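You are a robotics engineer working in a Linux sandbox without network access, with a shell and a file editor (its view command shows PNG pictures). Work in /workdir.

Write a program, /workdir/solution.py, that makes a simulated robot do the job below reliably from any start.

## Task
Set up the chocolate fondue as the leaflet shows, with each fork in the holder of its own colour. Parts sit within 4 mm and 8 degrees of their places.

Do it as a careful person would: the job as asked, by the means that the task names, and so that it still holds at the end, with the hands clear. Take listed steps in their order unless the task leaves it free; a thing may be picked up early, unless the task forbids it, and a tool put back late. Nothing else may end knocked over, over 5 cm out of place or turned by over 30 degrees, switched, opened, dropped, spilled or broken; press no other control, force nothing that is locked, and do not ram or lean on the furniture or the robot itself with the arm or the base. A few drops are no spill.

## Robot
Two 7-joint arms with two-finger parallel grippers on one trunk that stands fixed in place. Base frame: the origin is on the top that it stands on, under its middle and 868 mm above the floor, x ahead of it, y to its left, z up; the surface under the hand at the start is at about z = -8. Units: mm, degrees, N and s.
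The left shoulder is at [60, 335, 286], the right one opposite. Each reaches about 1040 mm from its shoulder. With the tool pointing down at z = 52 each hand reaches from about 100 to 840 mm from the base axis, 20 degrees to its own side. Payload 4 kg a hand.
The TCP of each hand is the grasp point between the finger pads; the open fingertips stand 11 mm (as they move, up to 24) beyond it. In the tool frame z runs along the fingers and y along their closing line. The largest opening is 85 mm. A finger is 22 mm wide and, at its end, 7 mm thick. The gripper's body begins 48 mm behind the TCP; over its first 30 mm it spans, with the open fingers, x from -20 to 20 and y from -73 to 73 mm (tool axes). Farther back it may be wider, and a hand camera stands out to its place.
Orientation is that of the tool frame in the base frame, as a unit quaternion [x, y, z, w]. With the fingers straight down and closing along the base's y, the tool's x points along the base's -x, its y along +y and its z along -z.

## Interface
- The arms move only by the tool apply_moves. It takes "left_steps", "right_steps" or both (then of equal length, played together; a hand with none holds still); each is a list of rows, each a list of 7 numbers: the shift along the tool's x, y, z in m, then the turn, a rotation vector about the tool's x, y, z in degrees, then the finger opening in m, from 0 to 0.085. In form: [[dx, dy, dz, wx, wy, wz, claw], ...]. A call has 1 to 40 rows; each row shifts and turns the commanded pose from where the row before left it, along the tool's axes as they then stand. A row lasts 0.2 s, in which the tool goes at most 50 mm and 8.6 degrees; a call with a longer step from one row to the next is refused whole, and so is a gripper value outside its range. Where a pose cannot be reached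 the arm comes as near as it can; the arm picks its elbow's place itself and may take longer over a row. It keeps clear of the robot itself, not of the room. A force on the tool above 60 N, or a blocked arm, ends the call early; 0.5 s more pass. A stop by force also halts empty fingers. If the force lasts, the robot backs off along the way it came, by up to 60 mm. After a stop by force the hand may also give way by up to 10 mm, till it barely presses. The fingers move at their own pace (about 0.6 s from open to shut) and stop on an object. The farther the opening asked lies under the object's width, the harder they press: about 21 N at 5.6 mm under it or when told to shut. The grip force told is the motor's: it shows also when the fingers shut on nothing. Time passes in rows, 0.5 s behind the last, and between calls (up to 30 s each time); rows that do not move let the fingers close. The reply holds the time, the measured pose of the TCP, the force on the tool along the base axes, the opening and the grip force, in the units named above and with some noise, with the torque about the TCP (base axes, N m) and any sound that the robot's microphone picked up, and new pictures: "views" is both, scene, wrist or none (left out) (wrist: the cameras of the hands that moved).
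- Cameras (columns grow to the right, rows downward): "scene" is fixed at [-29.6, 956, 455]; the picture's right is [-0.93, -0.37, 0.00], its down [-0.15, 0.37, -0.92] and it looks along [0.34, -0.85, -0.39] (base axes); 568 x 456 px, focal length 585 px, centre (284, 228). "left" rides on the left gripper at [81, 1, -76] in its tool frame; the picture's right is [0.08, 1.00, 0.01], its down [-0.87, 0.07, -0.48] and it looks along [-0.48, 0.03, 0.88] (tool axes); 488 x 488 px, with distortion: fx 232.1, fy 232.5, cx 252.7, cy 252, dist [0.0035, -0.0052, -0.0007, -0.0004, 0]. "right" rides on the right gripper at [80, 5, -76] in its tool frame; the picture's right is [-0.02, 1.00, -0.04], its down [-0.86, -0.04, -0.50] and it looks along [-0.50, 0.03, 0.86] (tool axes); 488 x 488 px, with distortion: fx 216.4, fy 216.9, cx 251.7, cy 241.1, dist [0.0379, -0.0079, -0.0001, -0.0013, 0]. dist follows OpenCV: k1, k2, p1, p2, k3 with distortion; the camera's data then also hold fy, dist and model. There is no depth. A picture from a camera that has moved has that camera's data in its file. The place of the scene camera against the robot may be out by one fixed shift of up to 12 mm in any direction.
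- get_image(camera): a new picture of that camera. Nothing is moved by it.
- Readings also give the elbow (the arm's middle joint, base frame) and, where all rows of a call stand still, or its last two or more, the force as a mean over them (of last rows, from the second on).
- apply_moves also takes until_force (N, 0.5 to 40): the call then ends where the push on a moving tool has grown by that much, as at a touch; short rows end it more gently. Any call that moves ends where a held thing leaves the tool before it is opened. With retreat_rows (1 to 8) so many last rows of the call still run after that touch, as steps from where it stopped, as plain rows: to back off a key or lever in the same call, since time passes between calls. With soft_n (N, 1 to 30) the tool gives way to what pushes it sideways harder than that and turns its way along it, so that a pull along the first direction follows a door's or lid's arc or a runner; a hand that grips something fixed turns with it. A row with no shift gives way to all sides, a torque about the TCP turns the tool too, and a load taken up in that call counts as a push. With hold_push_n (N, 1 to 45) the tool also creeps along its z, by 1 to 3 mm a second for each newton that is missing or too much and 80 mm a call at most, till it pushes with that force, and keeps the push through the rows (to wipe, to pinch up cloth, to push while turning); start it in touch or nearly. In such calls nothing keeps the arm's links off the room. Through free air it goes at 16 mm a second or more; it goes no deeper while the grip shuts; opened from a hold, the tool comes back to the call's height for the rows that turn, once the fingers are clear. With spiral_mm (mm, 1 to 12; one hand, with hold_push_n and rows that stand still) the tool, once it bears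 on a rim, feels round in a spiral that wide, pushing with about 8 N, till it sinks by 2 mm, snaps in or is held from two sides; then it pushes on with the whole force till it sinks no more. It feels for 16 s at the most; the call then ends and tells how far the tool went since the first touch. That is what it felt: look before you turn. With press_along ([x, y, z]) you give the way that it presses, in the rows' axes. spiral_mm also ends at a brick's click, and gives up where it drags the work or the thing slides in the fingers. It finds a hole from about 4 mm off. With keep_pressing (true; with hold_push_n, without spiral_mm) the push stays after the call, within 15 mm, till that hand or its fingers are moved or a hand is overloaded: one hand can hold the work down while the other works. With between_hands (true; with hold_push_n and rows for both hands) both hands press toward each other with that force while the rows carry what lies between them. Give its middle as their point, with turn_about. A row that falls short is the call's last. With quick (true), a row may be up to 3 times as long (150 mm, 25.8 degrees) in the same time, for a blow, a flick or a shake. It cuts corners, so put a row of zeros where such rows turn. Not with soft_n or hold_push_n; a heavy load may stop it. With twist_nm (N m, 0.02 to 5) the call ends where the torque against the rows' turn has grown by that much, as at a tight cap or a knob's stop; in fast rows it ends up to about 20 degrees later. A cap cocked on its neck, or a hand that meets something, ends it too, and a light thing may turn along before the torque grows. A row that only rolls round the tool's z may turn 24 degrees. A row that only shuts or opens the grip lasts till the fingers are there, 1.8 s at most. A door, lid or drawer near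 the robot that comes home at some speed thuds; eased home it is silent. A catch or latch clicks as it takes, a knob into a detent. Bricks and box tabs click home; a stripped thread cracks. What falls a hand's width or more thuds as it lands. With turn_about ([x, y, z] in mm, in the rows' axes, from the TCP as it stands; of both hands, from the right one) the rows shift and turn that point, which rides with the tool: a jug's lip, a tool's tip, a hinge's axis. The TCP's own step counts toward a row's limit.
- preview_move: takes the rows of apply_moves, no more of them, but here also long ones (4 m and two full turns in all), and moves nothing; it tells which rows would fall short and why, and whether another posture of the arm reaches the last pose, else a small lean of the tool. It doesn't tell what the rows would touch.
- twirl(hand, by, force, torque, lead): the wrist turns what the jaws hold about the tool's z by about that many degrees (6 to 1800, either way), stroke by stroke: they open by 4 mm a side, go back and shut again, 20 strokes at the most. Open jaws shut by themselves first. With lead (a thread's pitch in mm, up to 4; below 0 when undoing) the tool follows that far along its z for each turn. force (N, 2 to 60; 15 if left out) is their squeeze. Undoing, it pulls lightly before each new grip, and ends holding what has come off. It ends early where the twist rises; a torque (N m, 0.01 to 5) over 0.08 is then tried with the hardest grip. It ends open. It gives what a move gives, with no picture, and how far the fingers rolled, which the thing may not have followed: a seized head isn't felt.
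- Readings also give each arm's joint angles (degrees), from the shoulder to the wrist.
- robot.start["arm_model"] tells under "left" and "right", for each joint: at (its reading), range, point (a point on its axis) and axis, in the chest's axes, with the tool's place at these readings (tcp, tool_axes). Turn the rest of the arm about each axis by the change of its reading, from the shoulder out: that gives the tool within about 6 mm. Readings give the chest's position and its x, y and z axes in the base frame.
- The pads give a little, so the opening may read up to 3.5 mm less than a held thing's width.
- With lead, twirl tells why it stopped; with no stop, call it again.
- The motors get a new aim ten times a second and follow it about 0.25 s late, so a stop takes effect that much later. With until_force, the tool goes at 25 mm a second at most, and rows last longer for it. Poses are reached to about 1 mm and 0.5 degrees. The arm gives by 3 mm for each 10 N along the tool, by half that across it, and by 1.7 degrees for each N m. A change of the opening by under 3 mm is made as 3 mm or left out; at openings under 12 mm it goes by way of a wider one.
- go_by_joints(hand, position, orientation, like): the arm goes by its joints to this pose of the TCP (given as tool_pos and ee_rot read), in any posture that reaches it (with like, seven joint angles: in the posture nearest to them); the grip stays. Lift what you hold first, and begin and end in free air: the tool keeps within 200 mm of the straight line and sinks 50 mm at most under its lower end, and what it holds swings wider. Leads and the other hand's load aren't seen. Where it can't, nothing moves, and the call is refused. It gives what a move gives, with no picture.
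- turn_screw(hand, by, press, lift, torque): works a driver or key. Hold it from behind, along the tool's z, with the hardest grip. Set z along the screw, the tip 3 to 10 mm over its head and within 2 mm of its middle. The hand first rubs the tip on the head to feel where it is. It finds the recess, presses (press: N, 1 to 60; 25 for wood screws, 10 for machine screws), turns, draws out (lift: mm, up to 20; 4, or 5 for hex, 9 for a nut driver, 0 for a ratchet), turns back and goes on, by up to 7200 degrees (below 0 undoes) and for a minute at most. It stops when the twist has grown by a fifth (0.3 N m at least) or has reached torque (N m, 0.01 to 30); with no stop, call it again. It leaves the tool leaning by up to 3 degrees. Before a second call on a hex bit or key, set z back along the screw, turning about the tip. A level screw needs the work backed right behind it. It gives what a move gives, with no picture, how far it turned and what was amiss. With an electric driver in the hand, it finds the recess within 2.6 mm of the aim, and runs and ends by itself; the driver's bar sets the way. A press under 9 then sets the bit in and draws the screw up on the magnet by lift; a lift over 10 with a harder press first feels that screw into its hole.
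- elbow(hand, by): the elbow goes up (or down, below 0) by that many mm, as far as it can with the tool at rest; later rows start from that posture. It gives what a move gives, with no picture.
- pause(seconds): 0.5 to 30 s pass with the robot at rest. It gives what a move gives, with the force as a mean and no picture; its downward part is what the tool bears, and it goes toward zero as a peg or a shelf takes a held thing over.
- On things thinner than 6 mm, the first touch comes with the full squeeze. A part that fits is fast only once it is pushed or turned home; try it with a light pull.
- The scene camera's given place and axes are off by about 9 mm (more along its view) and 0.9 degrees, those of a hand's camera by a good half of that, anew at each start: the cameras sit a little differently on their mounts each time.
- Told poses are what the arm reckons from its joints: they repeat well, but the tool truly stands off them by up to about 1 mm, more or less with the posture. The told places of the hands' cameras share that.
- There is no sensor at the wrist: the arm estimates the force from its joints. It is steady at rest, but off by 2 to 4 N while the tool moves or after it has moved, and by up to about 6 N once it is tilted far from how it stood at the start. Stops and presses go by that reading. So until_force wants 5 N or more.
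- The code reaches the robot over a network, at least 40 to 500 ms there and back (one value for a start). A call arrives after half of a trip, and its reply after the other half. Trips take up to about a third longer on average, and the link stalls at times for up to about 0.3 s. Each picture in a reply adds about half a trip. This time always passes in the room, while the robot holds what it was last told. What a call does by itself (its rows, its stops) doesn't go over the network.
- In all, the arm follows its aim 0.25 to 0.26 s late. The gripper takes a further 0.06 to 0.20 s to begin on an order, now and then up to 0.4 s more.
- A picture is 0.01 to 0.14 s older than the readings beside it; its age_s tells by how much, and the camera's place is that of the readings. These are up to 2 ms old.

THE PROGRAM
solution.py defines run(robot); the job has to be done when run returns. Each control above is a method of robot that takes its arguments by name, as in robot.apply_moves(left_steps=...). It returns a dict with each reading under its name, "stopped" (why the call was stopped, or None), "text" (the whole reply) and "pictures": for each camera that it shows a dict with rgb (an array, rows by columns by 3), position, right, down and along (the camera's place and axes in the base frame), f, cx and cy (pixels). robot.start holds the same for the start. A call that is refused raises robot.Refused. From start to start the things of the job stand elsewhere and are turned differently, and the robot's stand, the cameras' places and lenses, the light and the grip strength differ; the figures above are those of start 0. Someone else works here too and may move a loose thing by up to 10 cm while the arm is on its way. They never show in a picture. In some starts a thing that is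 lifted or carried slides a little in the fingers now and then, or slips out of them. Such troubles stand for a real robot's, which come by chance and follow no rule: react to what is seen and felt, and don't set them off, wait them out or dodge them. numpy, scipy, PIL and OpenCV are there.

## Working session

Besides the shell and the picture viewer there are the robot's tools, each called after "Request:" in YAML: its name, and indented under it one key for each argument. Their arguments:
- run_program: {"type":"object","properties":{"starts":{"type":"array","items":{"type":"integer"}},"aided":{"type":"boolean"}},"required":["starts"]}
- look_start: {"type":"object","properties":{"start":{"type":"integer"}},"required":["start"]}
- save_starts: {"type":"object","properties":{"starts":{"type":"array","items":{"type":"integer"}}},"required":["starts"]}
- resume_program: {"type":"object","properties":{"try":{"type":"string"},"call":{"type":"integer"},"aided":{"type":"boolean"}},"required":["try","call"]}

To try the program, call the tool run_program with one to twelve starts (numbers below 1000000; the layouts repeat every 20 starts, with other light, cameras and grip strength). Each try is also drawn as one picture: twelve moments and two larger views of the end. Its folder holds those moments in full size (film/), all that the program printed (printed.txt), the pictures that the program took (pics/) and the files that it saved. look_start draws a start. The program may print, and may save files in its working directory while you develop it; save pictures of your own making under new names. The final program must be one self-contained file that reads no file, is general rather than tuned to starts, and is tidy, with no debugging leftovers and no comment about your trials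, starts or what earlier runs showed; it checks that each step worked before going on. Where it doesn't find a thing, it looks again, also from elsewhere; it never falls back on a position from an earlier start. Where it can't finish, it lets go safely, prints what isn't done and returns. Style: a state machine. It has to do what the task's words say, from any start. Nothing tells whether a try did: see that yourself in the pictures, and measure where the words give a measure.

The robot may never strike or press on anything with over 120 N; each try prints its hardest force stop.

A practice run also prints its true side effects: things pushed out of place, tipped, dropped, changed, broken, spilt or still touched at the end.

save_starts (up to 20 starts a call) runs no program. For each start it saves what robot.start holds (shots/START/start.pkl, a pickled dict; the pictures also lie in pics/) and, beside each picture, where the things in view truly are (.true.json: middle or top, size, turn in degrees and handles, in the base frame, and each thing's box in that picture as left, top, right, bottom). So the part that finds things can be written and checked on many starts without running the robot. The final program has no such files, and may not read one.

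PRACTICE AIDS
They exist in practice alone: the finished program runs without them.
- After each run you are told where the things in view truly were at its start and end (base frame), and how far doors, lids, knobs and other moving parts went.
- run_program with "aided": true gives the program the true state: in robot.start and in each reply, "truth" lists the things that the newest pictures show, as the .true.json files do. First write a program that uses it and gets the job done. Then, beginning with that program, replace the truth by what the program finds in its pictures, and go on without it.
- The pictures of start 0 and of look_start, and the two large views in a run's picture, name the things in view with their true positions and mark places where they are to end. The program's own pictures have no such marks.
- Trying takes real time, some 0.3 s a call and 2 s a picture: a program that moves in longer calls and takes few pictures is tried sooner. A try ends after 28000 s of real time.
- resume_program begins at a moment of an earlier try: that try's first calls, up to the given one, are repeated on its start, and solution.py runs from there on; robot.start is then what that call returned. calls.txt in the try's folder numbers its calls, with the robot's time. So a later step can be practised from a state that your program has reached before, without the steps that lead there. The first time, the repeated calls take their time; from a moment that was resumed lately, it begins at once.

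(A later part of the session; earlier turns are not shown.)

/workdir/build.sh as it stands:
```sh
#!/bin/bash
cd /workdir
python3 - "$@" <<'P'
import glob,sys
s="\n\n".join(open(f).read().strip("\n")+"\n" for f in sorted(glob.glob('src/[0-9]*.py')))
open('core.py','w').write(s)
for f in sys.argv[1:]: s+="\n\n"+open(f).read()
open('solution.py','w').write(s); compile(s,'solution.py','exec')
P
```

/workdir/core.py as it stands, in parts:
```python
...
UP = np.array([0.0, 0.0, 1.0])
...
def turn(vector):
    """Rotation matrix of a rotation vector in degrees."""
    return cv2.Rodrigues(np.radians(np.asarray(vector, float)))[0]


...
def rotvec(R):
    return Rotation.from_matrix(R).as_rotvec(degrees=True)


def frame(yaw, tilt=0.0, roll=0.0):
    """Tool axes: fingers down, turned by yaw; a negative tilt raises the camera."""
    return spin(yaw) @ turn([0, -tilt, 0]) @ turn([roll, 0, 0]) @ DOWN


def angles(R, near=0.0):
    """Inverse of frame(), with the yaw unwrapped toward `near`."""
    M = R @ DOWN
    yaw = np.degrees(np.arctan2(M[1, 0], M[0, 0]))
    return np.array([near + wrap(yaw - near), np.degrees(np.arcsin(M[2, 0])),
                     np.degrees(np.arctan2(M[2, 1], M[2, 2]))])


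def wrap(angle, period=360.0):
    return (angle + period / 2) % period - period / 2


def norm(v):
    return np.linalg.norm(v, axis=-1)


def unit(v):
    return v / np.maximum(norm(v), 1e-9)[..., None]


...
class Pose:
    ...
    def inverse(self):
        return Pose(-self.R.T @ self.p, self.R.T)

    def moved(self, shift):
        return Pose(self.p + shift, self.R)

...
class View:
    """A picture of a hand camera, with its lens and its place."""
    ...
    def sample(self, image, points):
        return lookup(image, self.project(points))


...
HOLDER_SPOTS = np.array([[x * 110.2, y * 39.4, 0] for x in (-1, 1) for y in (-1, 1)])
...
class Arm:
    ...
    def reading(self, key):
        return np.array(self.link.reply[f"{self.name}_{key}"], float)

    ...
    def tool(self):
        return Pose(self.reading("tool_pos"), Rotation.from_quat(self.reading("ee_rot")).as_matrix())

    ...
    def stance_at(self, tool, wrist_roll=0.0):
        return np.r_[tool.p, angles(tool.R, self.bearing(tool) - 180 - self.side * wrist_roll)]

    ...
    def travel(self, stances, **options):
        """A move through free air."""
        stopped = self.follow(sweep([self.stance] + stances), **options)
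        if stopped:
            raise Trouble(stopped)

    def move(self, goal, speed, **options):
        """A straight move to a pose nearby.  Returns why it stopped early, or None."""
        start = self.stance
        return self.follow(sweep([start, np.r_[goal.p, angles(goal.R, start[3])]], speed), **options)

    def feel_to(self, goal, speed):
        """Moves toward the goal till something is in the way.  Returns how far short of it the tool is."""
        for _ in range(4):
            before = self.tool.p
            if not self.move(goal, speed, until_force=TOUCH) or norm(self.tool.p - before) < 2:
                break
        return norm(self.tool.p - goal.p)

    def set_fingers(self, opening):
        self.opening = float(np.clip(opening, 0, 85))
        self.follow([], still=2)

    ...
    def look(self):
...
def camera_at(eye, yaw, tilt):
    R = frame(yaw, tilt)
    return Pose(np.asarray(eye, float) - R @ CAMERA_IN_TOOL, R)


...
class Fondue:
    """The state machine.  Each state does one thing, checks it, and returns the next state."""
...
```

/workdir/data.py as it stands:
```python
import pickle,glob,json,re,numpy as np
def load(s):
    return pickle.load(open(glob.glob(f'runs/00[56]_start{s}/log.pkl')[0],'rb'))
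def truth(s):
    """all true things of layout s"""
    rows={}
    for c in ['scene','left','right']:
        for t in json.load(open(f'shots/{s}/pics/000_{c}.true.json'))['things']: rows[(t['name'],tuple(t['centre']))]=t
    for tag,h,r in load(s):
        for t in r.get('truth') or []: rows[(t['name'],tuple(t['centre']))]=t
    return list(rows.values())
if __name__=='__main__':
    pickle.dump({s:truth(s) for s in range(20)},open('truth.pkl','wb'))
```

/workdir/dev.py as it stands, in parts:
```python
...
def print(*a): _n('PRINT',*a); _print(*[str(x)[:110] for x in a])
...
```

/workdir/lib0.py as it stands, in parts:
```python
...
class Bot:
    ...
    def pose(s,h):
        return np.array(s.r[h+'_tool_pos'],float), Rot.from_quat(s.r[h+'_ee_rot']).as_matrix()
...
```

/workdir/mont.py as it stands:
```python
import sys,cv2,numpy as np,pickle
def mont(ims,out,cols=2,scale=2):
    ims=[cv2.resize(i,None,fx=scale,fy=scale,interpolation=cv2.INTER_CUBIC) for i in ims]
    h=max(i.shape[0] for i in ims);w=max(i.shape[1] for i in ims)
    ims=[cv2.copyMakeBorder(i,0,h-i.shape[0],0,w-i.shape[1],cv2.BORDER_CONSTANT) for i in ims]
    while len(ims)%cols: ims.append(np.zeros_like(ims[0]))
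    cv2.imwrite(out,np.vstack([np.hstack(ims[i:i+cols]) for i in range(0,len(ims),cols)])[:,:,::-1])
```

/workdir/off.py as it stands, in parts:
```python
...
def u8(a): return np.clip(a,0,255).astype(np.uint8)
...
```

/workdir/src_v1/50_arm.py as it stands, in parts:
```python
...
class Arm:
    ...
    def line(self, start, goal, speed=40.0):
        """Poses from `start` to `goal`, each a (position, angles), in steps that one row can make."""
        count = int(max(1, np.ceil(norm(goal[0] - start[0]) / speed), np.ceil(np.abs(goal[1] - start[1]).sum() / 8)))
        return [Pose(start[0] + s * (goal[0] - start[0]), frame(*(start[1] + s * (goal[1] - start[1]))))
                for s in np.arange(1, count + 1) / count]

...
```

View /workdir/v/a.png

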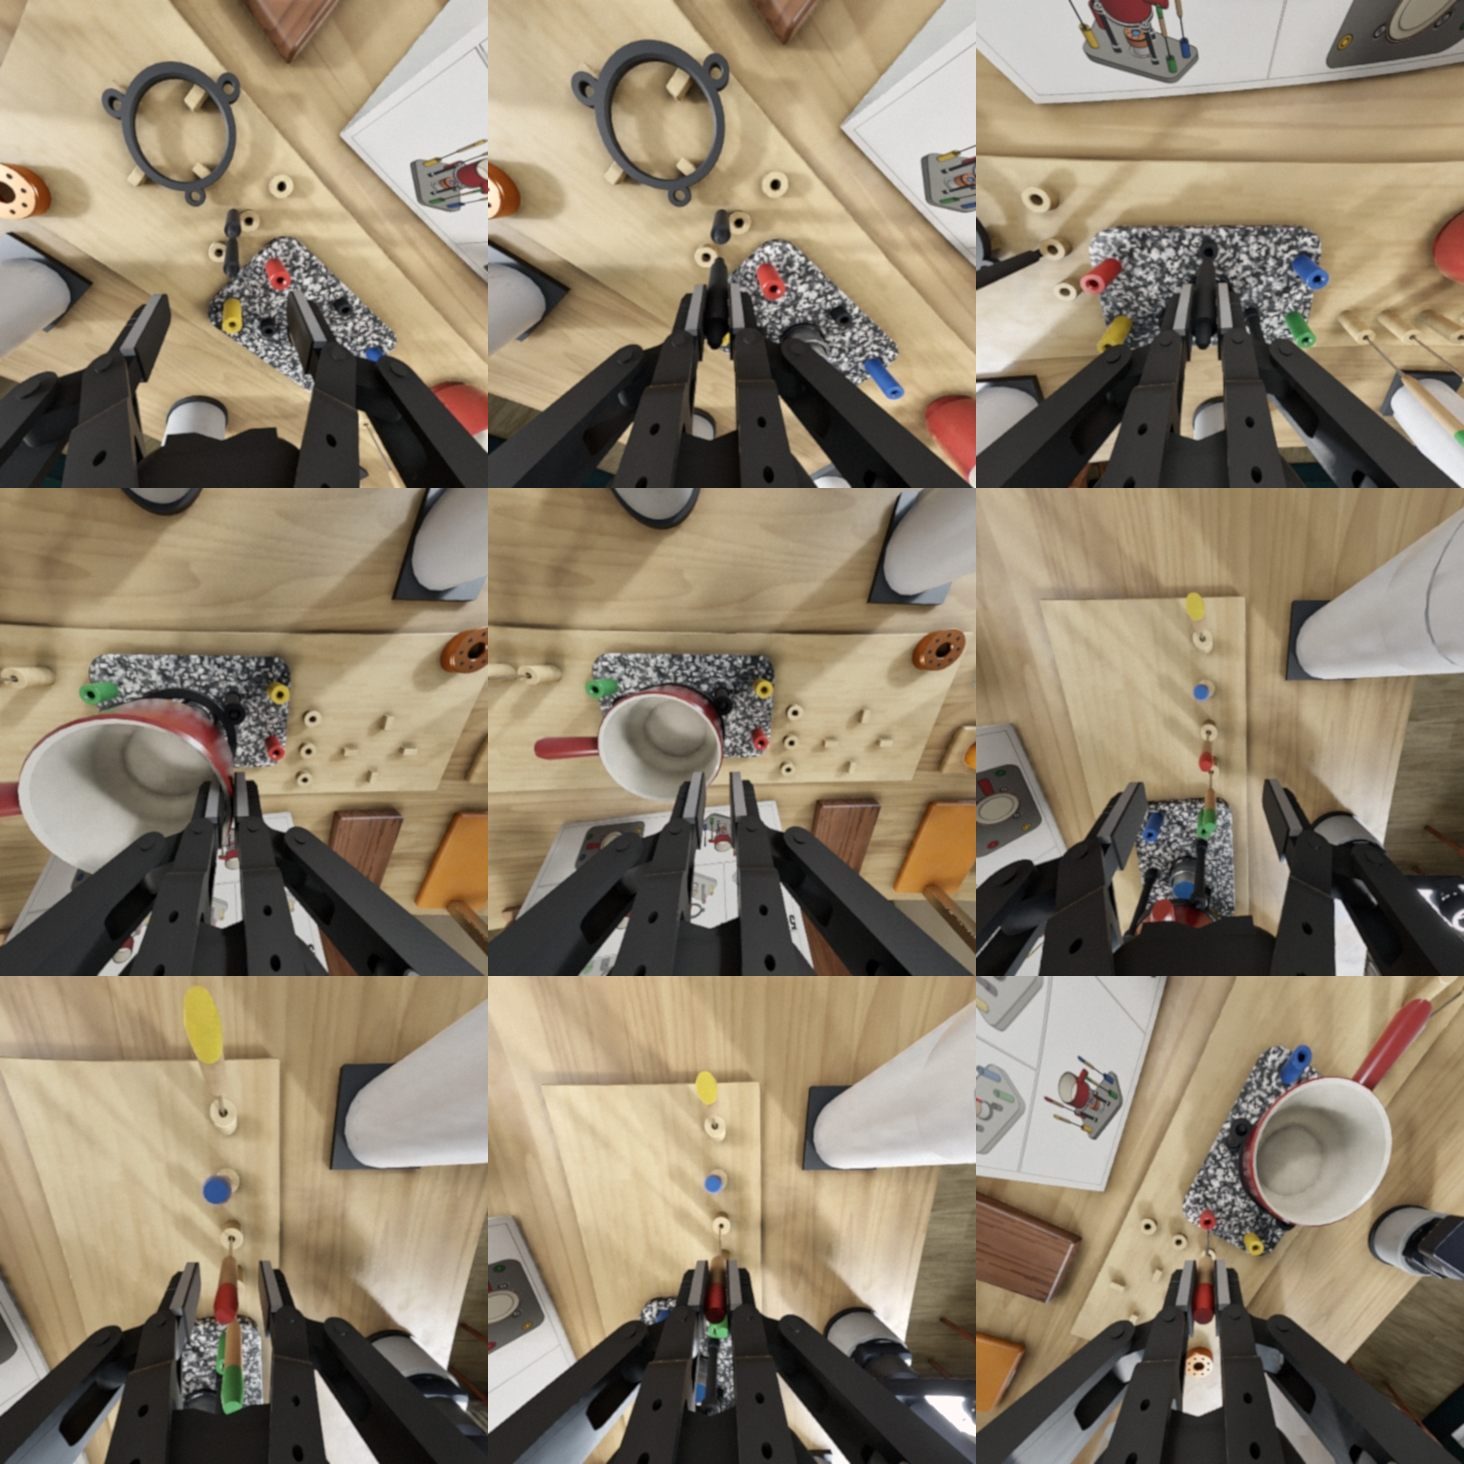

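```bash
cd /workdir && python3 - <<'P' > consts.txt
import pickle,numpy as np
D=pickle.load(open('runs/011_start2/log.pkl','rb'))
print('CALS=',{h:(m.tolist(),w.tolist()) for h,(m,w) in D['cal'].items()})
p,R,s=D['bases']['right']; print('BP=',(p.tolist(),R.tolist(),float(s)))
P
grep -m4 "loose.*fork" runs/011_start2/log.txt; cat consts.txt > exp2.py; cat >> exp2.py <<'P'
import pickle
def run(robot):
    job=Fondue(robot); L,A=job.arms.values(); out=[]; pics=[]
    for h,a in job.arms.items(): a.mounting,a.white=map(np.array,CALS[h])
    b=Pose(np.array(BP[0]),np.array(BP[1])); s=BP[2]
    def go(a,p): a.travel([a.stance_at(p)],still=2)
    def exact(p,mm=0.6,deg=0.2,n=14):
        for k in range(n):
            A.move(p,5)
            if norm(A.tool.p-p.p)<mm*1.4 and norm(rotvec(A.tool.R@p.R.T)[:2])<deg: break
        return k+1
    def tru():
        A.look(); t=[t for t in job.link.reply['truth'] if t['name'].startswith('green dip')][0]; return t
    try:
        go(L,Pose(np.array([400,450,350.]),frame(-110)))
        go(A,Pose(np.array([256,-76,260.]),frame(-86))); A.set_fingers(36)
        A.move(Pose(np.array([256,-76,138.]),frame(-86)),10); exact(Pose(np.array([256,-76,138.]),frame(-86))); A.set_fingers(0)
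        ih=A.tool.inverse()@Pose(np.array([A.tool.p[0],-76,1.8]))
        A.move(A.tool.moved(120*UP),10)
        for yaw in (-86,-131,-176):
            go(A,Pose(np.array([380,0,300.]),frame(yaw)))
            if yaw==-86: go(L,camera_at([380,190,260],-270,0))
            v=L.look(); pics.append((v.colour,v.pose.p,v.pose.R,job.link.reply['pictures']['left'],(A.tool@ih).p,(A.tool@ih).R))
        go(L,Pose(np.array([400,550,350.]),frame(-200)))
        H=b(HOLDER_SPOTS[2]*s)
        go(A,Pose(H+240*UP,frame(-86))); A.move(Pose(H+182*UP,frame(-86)),10); A.feel_to(Pose(H+130*UP,frame(-86)),2); z=A.tool.p[2]
        out.append(f'z {z-H[2]:.1f} {tru()}')
        A.set_fingers(36); out.append(f'rel {tru()}')
        G=lambda yaw: Pose(np.r_[H[:2],z],frame(yaw))
        def straighten():
            for k in range(4):
                t=tru()
                if t['tilt']==0: return True
                d=np.array(t['centre'])-H; yaw=-131+wrap(np.degrees(np.arctan2(d[1],d[0]))+90+131,180)
                A.set_fingers(50); A.move(G(yaw),10); n=exact(G(yaw)); A.set_fingers(0); t1=tru(); A.set_fingers(36); t2=tru()
                out.append(f'   straighten from {t["tilt"]} {d[:2].round()} yaw {yaw:.0f} tries {n} gripped {t1["tilt"]} -> {t2["tilt"]} {(np.array(t2["centre"])-H)[:2].round()} fy {t2["yaw"]}')
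            return tru()['tilt']==0
        for th in (0.0,0.5,1.0,1.5,2.0):
            for rel in (0,90):
                if not straighten(): out.append('not upright'); continue
                t=tru(); yaw=-131+wrap(t['yaw']+rel+131,180); c=np.r_[t['centre'][:2],H[2]]
                g=Pose(np.r_[c[:2],z],frame(yaw)); A.set_fingers(50); A.move(g,10); exact(g); A.set_fingers(0)
                sg=np.sign((H-c)@g.R[:,1]) or 1
                piv=Pose(c); g2=piv@Pose(np.zeros(3),turn(np.cross(UP,g.R[:,1])*th*sg))@piv.inverse()@g
                if th: exact(g2)
                a=angles(A.tool.R); t1=tru(); F=A.reading('contact_force'); A.set_fingers(36); t2=tru()
                out.append(f'tilt {th} rel {rel} tool {a.round(2)} z {A.tool.p[2]-z:.1f} F {F} gripped {t1["tilt"]} {t1["foot_top_z"]} -> {t2["tilt"]} {(np.array(t2["centre"])-H)[:2].round()}')
    finally:
        open('log.txt','w').write('\n'.join(out)); pickle.dump(pics,open('pics.pkl','wb'))
P
./build.sh exp2.py
```

```text
  loose red fork [260.3 -134.7 1.9] lean 0.2 yaw -0.2
  loose yellow fork [269.6 -251.8 1.1] lean 0.4 yaw -0.0
  loose green fork [255.9 -75.6 1.2] lean 0.1 yaw 0.0
  loose blue fork [264.5 -193.0 1.4] lean 0.0 yaw 0.1
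```

Request:
run_program:
  starts: [2]
  aided: true

```text
start 2: the program ran to its end; ended at 689 s after 502 calls; force stops 0; side effects: none; picture: runs/012_start2/film.png
truly, at the start (base frame, mm): burner cup middle [217.0, 314.0, 15.0], turned -118.0 degrees; fuel paste tub middle [254.0, 547.0, 19.0], turned 75.0 degrees; flame ring middle [225.0, 437.0, 12.0], turned -139.0 degrees; iron leg middle [268.0, 307.0, 51.0], turned 104.0 degrees; iron leg middle [339.0, 324.0, 51.0], turned -35.0 degrees; iron leg middle [375.0, 297.0, 51.0], turned 120.0 degrees; pot ring middle [347.0, 422.0, 18.0], turned -86.0 degrees; chocolate pot middle [397.0, -228.0, 36.0], turned 64.0 degrees; green dipping fork middle [256.0, -76.0, 78.0], turned -86.0 degrees; red dipping fork middle [260.0, -135.0, 78.0], turned -86.0 degrees; blue dipping fork middle [264.0, -193.0, 78.0], turned -86.0 degrees; yellow dipping fork middle [269.0, -252.0, 78.0], turned -86.0 degrees; granite base middle [296.0, 124.0, 31.0], turned -86.0 degrees; leaflet middle [579.0, 85.0, 123.0], turned -88.0 degrees; fondue board middle [315.0, 125.0, 16.0], turned -86.0 degrees; nutcracker lever middle [649.0, 450.0, 216.0], turned to -0.0 degrees (shut 0.0, open 62.0)
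truly, at the end (base frame, mm): burner cup middle [217.0, 314.0, 15.0], turned -118.0 degrees; fuel paste tub middle [254.0, 547.0, 19.0], turned 75.0 degrees; flame ring middle [225.0, 437.0, 12.0], turned -139.0 degrees; iron leg middle [268.0, 307.0, 51.0], turned 104.0 degrees; iron leg middle [339.0, 324.0, 51.0], turned -35.0 degrees; iron leg middle [375.0, 297.0, 51.0], turned 120.0 degrees; pot ring middle [347.0, 422.0, 18.0], turned -86.0 degrees; chocolate pot middle [397.0, -228.0, 36.0], turned 64.0 degrees; green dipping fork middle [261.0, 13.0, 96.0], turned -86.0 degrees; red dipping fork middle [260.0, -135.0, 78.0], turned -86.0 degrees; blue dipping fork middle [264.0, -193.0, 78.0], turned -86.0 degrees; yellow dipping fork middle [269.0, -252.0, 78.0], turned -86.0 degrees; granite base middle [296.0, 124.0, 31.0], turned -86.0 degrees; fondue board middle [315.0, 125.0, 16.0], turned -86.0 degrees; citrus press lever middle [631.0, 699.0, 315.0], turned to -0.0 degrees (shut 0.0, open 65.0); nutcracker lever middle [649.0, 450.0, 216.0], turned to -0.0 degrees (shut 0.0, open 62.0)
truly, parts that move: nutcracker lever turns from 0 (shut) to 62 (open) degrees: -0 at the start, -0 to -0 on the way, -0 at the end; citrus press lever turns from 0 (shut) to 65 (open) degrees: -0 at the start, -0 to -0 on the way, -0 at the end
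```

```bash
cd /workdir && cut -c1-170 runs/012_start2/log.txt; rm -f v/a.png; python3 - <<'P'
from off import *
ims=[]
for col,p,R,pic,fp,fR in pickle.load(open('runs/012_start2/pics.pkl','rb')):
    v=View(pic,Pose(np.zeros(3)),85); v.pose=Pose(p,R)
    side=unit(np.cross(UP,fp-p)); G=fp+np.linspace(165,-10,700)[:,None,None]*UP+np.linspace(20,-20,160)[None,:,None]*side
    im=u8(v.sample(col,G))
    for z in range(0,165,10): cv2.line(im,(0,(165-z)*4),(8,(165-z)*4),(0,255,0)); cv2.putText(im,str(z),(9,(165-z)*4+4),0,.35,(0,255,0))
    ims.append(im)
cv2.imwrite('v/a.png',np.hstack(ims+[cv2.copyMakeBorder(u8(col),0,212,0,0,0)])[...,::-1])
P
```

```text
z 135.4 {'name': 'green dipping fork', 'centre': [265.0, 12.0, 96.0], 'size': [13.0, 13.0, 152.0], 'yaw': -85.0, 'tilt': 0, 'foot_top_z': [20.0, 172.0]}
rel {'name': 'green dipping fork', 'centre': [266.0, 13.0, 96.0], 'size': [13.0, 13.0, 152.0], 'yaw': -86.0, 'tilt': 1, 'foot_top_z': [20.0, 172.0]}
   straighten from 1 [2. 1.] yaw -50 tries 9 gripped 0 -> 3 [ 4. -1.] fy -86.0
   straighten from 3 [ 4. -1.] yaw -99 tries 2 gripped 0 -> 4 [ 5. -3.] fy -86.0
   straighten from 4 [ 5. -3.] yaw -119 tries 3 gripped 1 -> 4 [-2.  3.] fy -86.0
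   straighten from 4 [-2.  3.] yaw -146 tries 1 gripped 1 -> 4 [2. 4.] fy -86.0
not upright
   straighten from 4 [2. 4.] yaw -201 tries 14 gripped 0 -> 6 [ 4. -5.] fy -86.0
   straighten from 6 [ 4. -5.] yaw -141 tries 6 gripped 0 -> 0 [1. 0.] fy -86.0
tilt 0.0 rel 90 tool [-175.76    0.      0.  ] z 0.2 F [-0.5  0.   0.1] gripped 0 [20.0, 172.0] -> 3 [-3. -2.]
   straighten from 3 [-3. -2.] yaw -64 tries 1 gripped 0 -> 4 [-3. -2.] fy -86.0
   straighten from 4 [-3. -2.] yaw -64 tries 2 gripped 0 -> 2 [3. 1.] fy -86.0
   straighten from 2 [3. 1.] yaw -62 tries 1 gripped 0 -> 1 [-1.  0.] fy -86.0
   straighten from 1 [-1.  0.] yaw -107 tries 1 gripped 0 -> 1 [1. 0.] fy -86.0
not upright
   straighten from 1 [1. 0.] yaw -60 tries 1 gripped 0 -> 2 [-1.  2.] fy -86.0
   straighten from 2 [-1.  2.] yaw -151 tries 5 gripped 0 -> 3 [ 2. -4.] fy -86.0
   straighten from 3 [ 2. -4.] yaw -155 tries 9 gripped 0 -> 4 [ 4. -2.] fy -86.0
   straighten from 4 [ 4. -2.] yaw -113 tries 1 gripped 0 -> 4 [-1. -5.] fy -86.0
not upright
   straighten from 4 [-1. -5.] yaw -196 tries 14 gripped 0 -> 3 [-3. -2.] fy -86.0
   straighten from 3 [-3. -2.] yaw -64 tries 1 gripped 0 -> 3 [1. 3.] fy -86.0
   straighten from 3 [1. 3.] yaw -191 tries 11 gripped 0 -> 3 [-4. -1.] fy -86.0
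   straighten from 3 [-4. -1.] yaw -82 tries 14 gripped 0 -> 3 [-3.  0.] fy -86.0
not upright
   straighten from 3 [-3.  0.] yaw -97 tries 14 gripped 1 -> 3 [1. 3.] fy -86.0
   straighten from 3 [1. 3.] yaw -191 tries 1 gripped 0 -> 3 [-1. -4.] fy -86.0
   straighten from 3 [-1. -4.] yaw -200 tries 14 gripped 0 -> 2 [2. 2.] fy -86.0
   straighten from 2 [2. 2.] yaw -215 tries 3 gripped 1 -> 3 [-3.  1.] fy -86.0
not upright
   straighten from 3 [-3.  1.] yaw -113 tries 1 gripped 0 -> 3 [1. 3.] fy -86.0
   straighten from 3 [1. 3.] yaw -191 tries 1 gripped 0 -> 3 [1. 3.] fy -86.0
   straighten from 3 [1. 3.] yaw -191 tries 1 gripped 0 -> 4 [4. 1.] fy -86.0
   straighten from 4 [4. 1.] yaw -69 tries 2 gripped 0 -> 3 [-3.  1.] fy -86.0
not upright
   straighten from 3 [-3.  1.] yaw -113 tries 7 gripped 0 -> 3 [1. 3.] fy -86.0
   straighten from 3 [1. 3.] yaw -191 tries 14 gripped 0 -> 5 [5. 0.] fy -86.0
   straighten from 5 [5. 0.] yaw -85 tries 1 gripped 1 -> 3 [ 2. -4.] fy -86.0
   straighten from 3 [ 2. -4.] yaw -155 tries 14 gripped 1 -> 6 [6. 1.] fy -86.0
not upright
   straighten from 6 [6. 1.] yaw -76 tries 9 gripped 1 -> 5 [1. 5.] fy -86.0
   straighten from 5 [1. 5.] yaw -187 tries 1 gripped 0 -> 2 [-3.  1.] fy -86.0
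   straighten from 2 [-3.  1.] yaw -113 tries 2 gripped 0 -> 4 [-3. -3.] fy -86.0
   straighten from 4 [-3. -3.] yaw -52 tries 7 gripped 0 -> 2 [-2.  2.] fy -86.0
not upright
   straighten from 2 [-2.  2.] yaw -136 tries 1 gripped 0 -> 4 [-1. -5.] fy -86.0
   straighten from 4 [-1. -5.] yaw -196 tries 2 gripped 0 -> 2 [3. 1.] fy -86.0
   straighten from 2 [3. 1.] yaw -62 tries 3 gripped 0 -> 2 [-1.  2.] fy -86.0
   straighten from 2 [-1.  2.] yaw -151 tries 2 gripped 0 -> 3 [-3.  1.] fy -86.0
not upright
```

View /workdir/v/a.png

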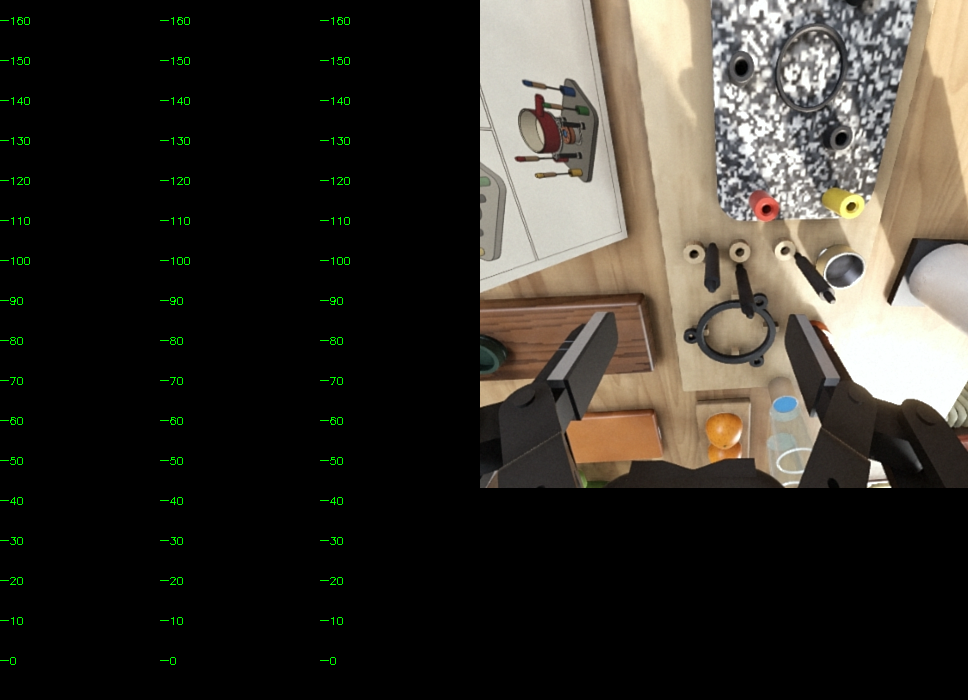

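```bash
cd /workdir && python3 - <<'P'
s=open('exp2.py').read()
s=s.replace("camera_at([380,190,260],-270,0)","camera_at([380,120,280],-270,-62)")
a=s.index("        def straighten"); b=s.index("    finally")
s=s[:a]+'''        for lean0,shift in ((0.6,3),(1.0,2.3),(0.2,3.5),(1.0,3.2)):
            res=[]
            for k,yaw in enumerate((-90,-112,-135,-157,-180,-157,-135,-112)):
                g=G(yaw); A.set_fingers(50); A.move(g,10); exact(g,n=4); A.set_fingers(0)
                d=g.R[:,1]*(1 if k%2 else -1); piv=Pose(H+36*UP)
                g2=(piv@Pose(np.zeros(3),turn(np.cross(UP,d)*lean0))@piv.inverse()@g).moved(d*shift)
                exact(g2,0.6,0.3,n=3); F=A.reading('contact_force')@d; ln=rotvec(A.tool.R@g.R.T)@np.cross(UP,d); A.set_fingers(26); robot.pause(seconds=3); t=tru()
                o=(np.array(t['centre'])-H); res.append(norm(o[:2]))
                out.append(f'  {lean0} {shift} F {F:.1f} lean {ln:.2f} -> {t["tilt"]} along {o@d:.1f} across {o@g.R[:,0]:.1f}')
            out.append(str(np.round(res,1)))
'''+s[b:]
open('exp2.py','w').write(s)
P
./build.sh exp2.py
```

```text
(no output)
```

Request:
run_program:
  starts: [2]
  aided: true

```text
start 2: the program ran to its end; ended at 632 s after 402 calls; force stops 0; side effects: none; picture: runs/013_start2/film.png
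truly, at the start (base frame, mm): burner cup middle [217.0, 314.0, 15.0], turned -118.0 degrees; fuel paste tub middle [254.0, 547.0, 19.0], turned 75.0 degrees; flame ring middle [225.0, 437.0, 12.0], turned -139.0 degrees; iron leg middle [268.0, 307.0, 51.0], turned 104.0 degrees; iron leg middle [339.0, 324.0, 51.0], turned -35.0 degrees; iron leg middle [375.0, 297.0, 51.0], turned 120.0 degrees; pot ring middle [347.0, 422.0, 18.0], turned -86.0 degrees; chocolate pot middle [397.0, -228.0, 36.0], turned 64.0 degrees; green dipping fork middle [256.0, -76.0, 78.0], turned -86.0 degrees; red dipping fork middle [260.0, -135.0, 78.0], turned -86.0 degrees; blue dipping fork middle [264.0, -193.0, 78.0], turned -86.0 degrees; yellow dipping fork middle [269.0, -252.0, 78.0], turned -86.0 degrees; granite base middle [296.0, 124.0, 31.0], turned -86.0 degrees; leaflet middle [579.0, 85.0, 123.0], turned -88.0 degrees; fondue board middle [315.0, 125.0, 16.0], turned -86.0 degrees; nutcracker lever middle [649.0, 450.0, 216.0], turned to -0.0 degrees (shut 0.0, open 62.0)
truly, at the end (base frame, mm): burner cup middle [217.0, 314.0, 15.0], turned -118.0 degrees; fuel paste tub middle [254.0, 547.0, 19.0], turned 75.0 degrees; flame ring middle [225.0, 438.0, 12.0], turned -139.0 degrees; iron leg middle [268.0, 307.0, 51.0], turned 104.0 degrees; iron leg middle [339.0, 325.0, 51.0], turned -35.0 degrees; iron leg middle [375.0, 297.0, 51.0], turned 120.0 degrees; pot ring middle [347.0, 422.0, 18.0], turned -86.0 degrees; chocolate pot middle [397.0, -227.0, 36.0], turned 64.0 degrees; green dipping fork middle [269.0, 16.0, 96.0], turned -86.0 degrees; red dipping fork middle [260.0, -134.0, 78.0], turned -86.0 degrees; blue dipping fork middle [265.0, -193.0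, 78.0], turned -86.0 degrees; yellow dipping fork middle [269.0, -252.0, 78.0], turned -86.0 degrees; granite base middle [296.0, 124.0, 31.0], turned -86.0 degrees; fondue board middle [315.0, 125.0, 16.0], turned -86.0 degrees; citrus press lever middle [631.0, 699.0, 315.0], turned to -0.0 degrees (shut 0.0, open 65.0); nutcracker lever middle [649.0, 450.0, 216.0], turned to -0.0 degrees (shut 0.0, open 62.0)
truly, parts that move: nutcracker lever turns from 0 (shut) to 62 (open) degrees: -0 at the start, -0 to -0 on the way, -0 at the end; citrus press lever turns from 0 (shut) to 65 (open) degrees: -0 at the start, -0 to -0 on the way, -0 at the end; nut mill crank turns from 0 (shut) to 360 (open) degrees: 0 at the start, 0 to 0 on the way, 0 at the end
```

```bash
cd /workdir && ls && wc -l src/*.py && cat runs/013_start2/log.txt | tail -80
```

```text
base.pkl
body.py
build.sh
cal.pkl
col.pkl
consts.txt
core.py
data.py
dev.py
dims.py
ed.py
exp1.py
exp2.py
fits.pkl
fx.pkl
id0.pkl
id1.pkl
lg.py
lib0.py
lv.sh
m2.py
m3.py
m4.py
m5.py
meas.py
mont.py
off.py
pics
runs
shots
solution.py
src
src_v1
start0
sv.py
t1.py
t10.py
t11.py
t12.py
t2.py
t3.py
t4.py
t5.py
t6.py
t7.py
t8.py
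t9.py
truth.pkl
tt.py
v
vis0.py
w13.pkl
   13 src/10_head.py
  136 src/20_geom.py
   79 src/30_view.py
  134 src/35_kit.py
  218 src/40_fit.py
  111 src/45_calib.py
  151 src/50_arm.py
  140 src/60_plan.py
   84 src/70_scene.py
  382 src/80_task.py
 1448 total
z 135.4 {'name': 'green dipping fork', 'centre': [265.0, 12.0, 96.0], 'size': [13.0, 13.0, 152.0], 'yaw': -86.0, 'tilt': 0, 'foot_top_z': [20.0, 172.0]}
rel {'name': 'green dipping fork', 'centre': [263.0, 15.0, 96.0], 'size': [13.0, 13.0, 152.0], 'yaw': -86.0, 'tilt': 3, 'foot_top_z': [20.0, 172.0]}
  0.6 3 F -1.3 lean 0.81 -> 6 along -0.7 across 5.4
  0.6 3 F -6.0 lean 0.95 -> 6 along 1.8 across 5.5
  0.6 3 F -9.1 lean 0.77 -> 6 along 1.2 across 5.0
  0.6 3 F -4.7 lean 0.92 -> 6 along 1.9 across 5.4
  0.6 3 F -9.3 lean 1.15 -> 6 along 1.4 across 5.7
  0.6 3 F -4.9 lean 0.74 -> 6 along 1.9 across 5.4
  0.6 3 F -6.4 lean 0.93 -> 6 along 1.2 across 5.0
  0.6 3 F -5.0 lean 1.02 -> 6 along 1.8 across 5.5
[5.4 5.7 5.2 5.7 5.9 5.7 5.2 5.7]
  1.0 2.3 F -5.9 lean 1.05 -> 6 along 1.3 across 5.4
  1.0 2.3 F -2.9 lean 1.24 -> 5 along 3.1 across 4.9
  1.0 2.3 F -5.2 lean 1.05 -> 6 along 1.9 across 5.7
  1.0 2.3 F -0.5 lean 1.19 -> 6 along 0.9 across 5.8
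  1.0 2.3 F -3.3 lean 1.15 -> 5 along 2.4 across 4.7
  1.0 2.3 F -4.2 lean 1.24 -> 6 along 2.8 across 5.0
  1.0 2.3 F -5.4 lean 1.34 -> 6 along 1.9 across 5.7
  1.0 2.3 F -3.4 lean 1.21 -> 6 along 2.7 across 5.8
[5.6 5.8 6.  5.9 5.3 5.7 6.  6.4]
  0.2 3.5 F -5.8 lean 0.24 -> 5 along 1.3 across 4.4
  0.2 3.5 F -4.6 lean 0.54 -> 4 along 3.4 across 4.0
  0.2 3.5 F -6.4 lean 0.47 -> 5 along 1.9 across 4.3
  0.2 3.5 F -4.0 lean 0.09 -> 6 along -1.3 across 5.6
  0.2 3.5 F -5.8 lean 0.11 -> 5 along 1.4 across 4.7
  0.2 3.5 F -3.8 lean 0.16 -> 5 along 0.0 across 6.2
  0.2 3.5 F -8.0 lean 0.53 -> 6 along 0.5 across 5.7
  0.2 3.5 F -5.0 lean 0.25 -> 6 along 1.8 across 5.5
[4.6 5.3 4.7 5.8 4.9 6.2 5.7 5.7]
  1.0 3.2 F -8.6 lean 1.46 -> 6 along 1.3 across 5.4
  1.0 3.2 F -2.7 lean 1.30 -> 5 along 3.1 across 4.9
  1.0 3.2 F -6.2 lean 1.30 -> 5 along 1.9 across 5.7
  1.0 3.2 F -3.1 lean 1.06 -> 6 along 1.3 across 6.7
  1.0 3.2 F -7.5 lean 1.03 -> 6 along 1.4 across 5.7
  1.0 3.2 F -7.5 lean 1.06 -> 6 along 2.2 across 6.3
  1.0 3.2 F -4.7 lean 1.17 -> 5 along 1.9 across 5.7
  1.0 3.2 F -3.2 lean 1.24 -> 6 along 2.7 across 5.8
[5.6 5.8 6.  6.8 5.9 6.7 6.  6.4]
```

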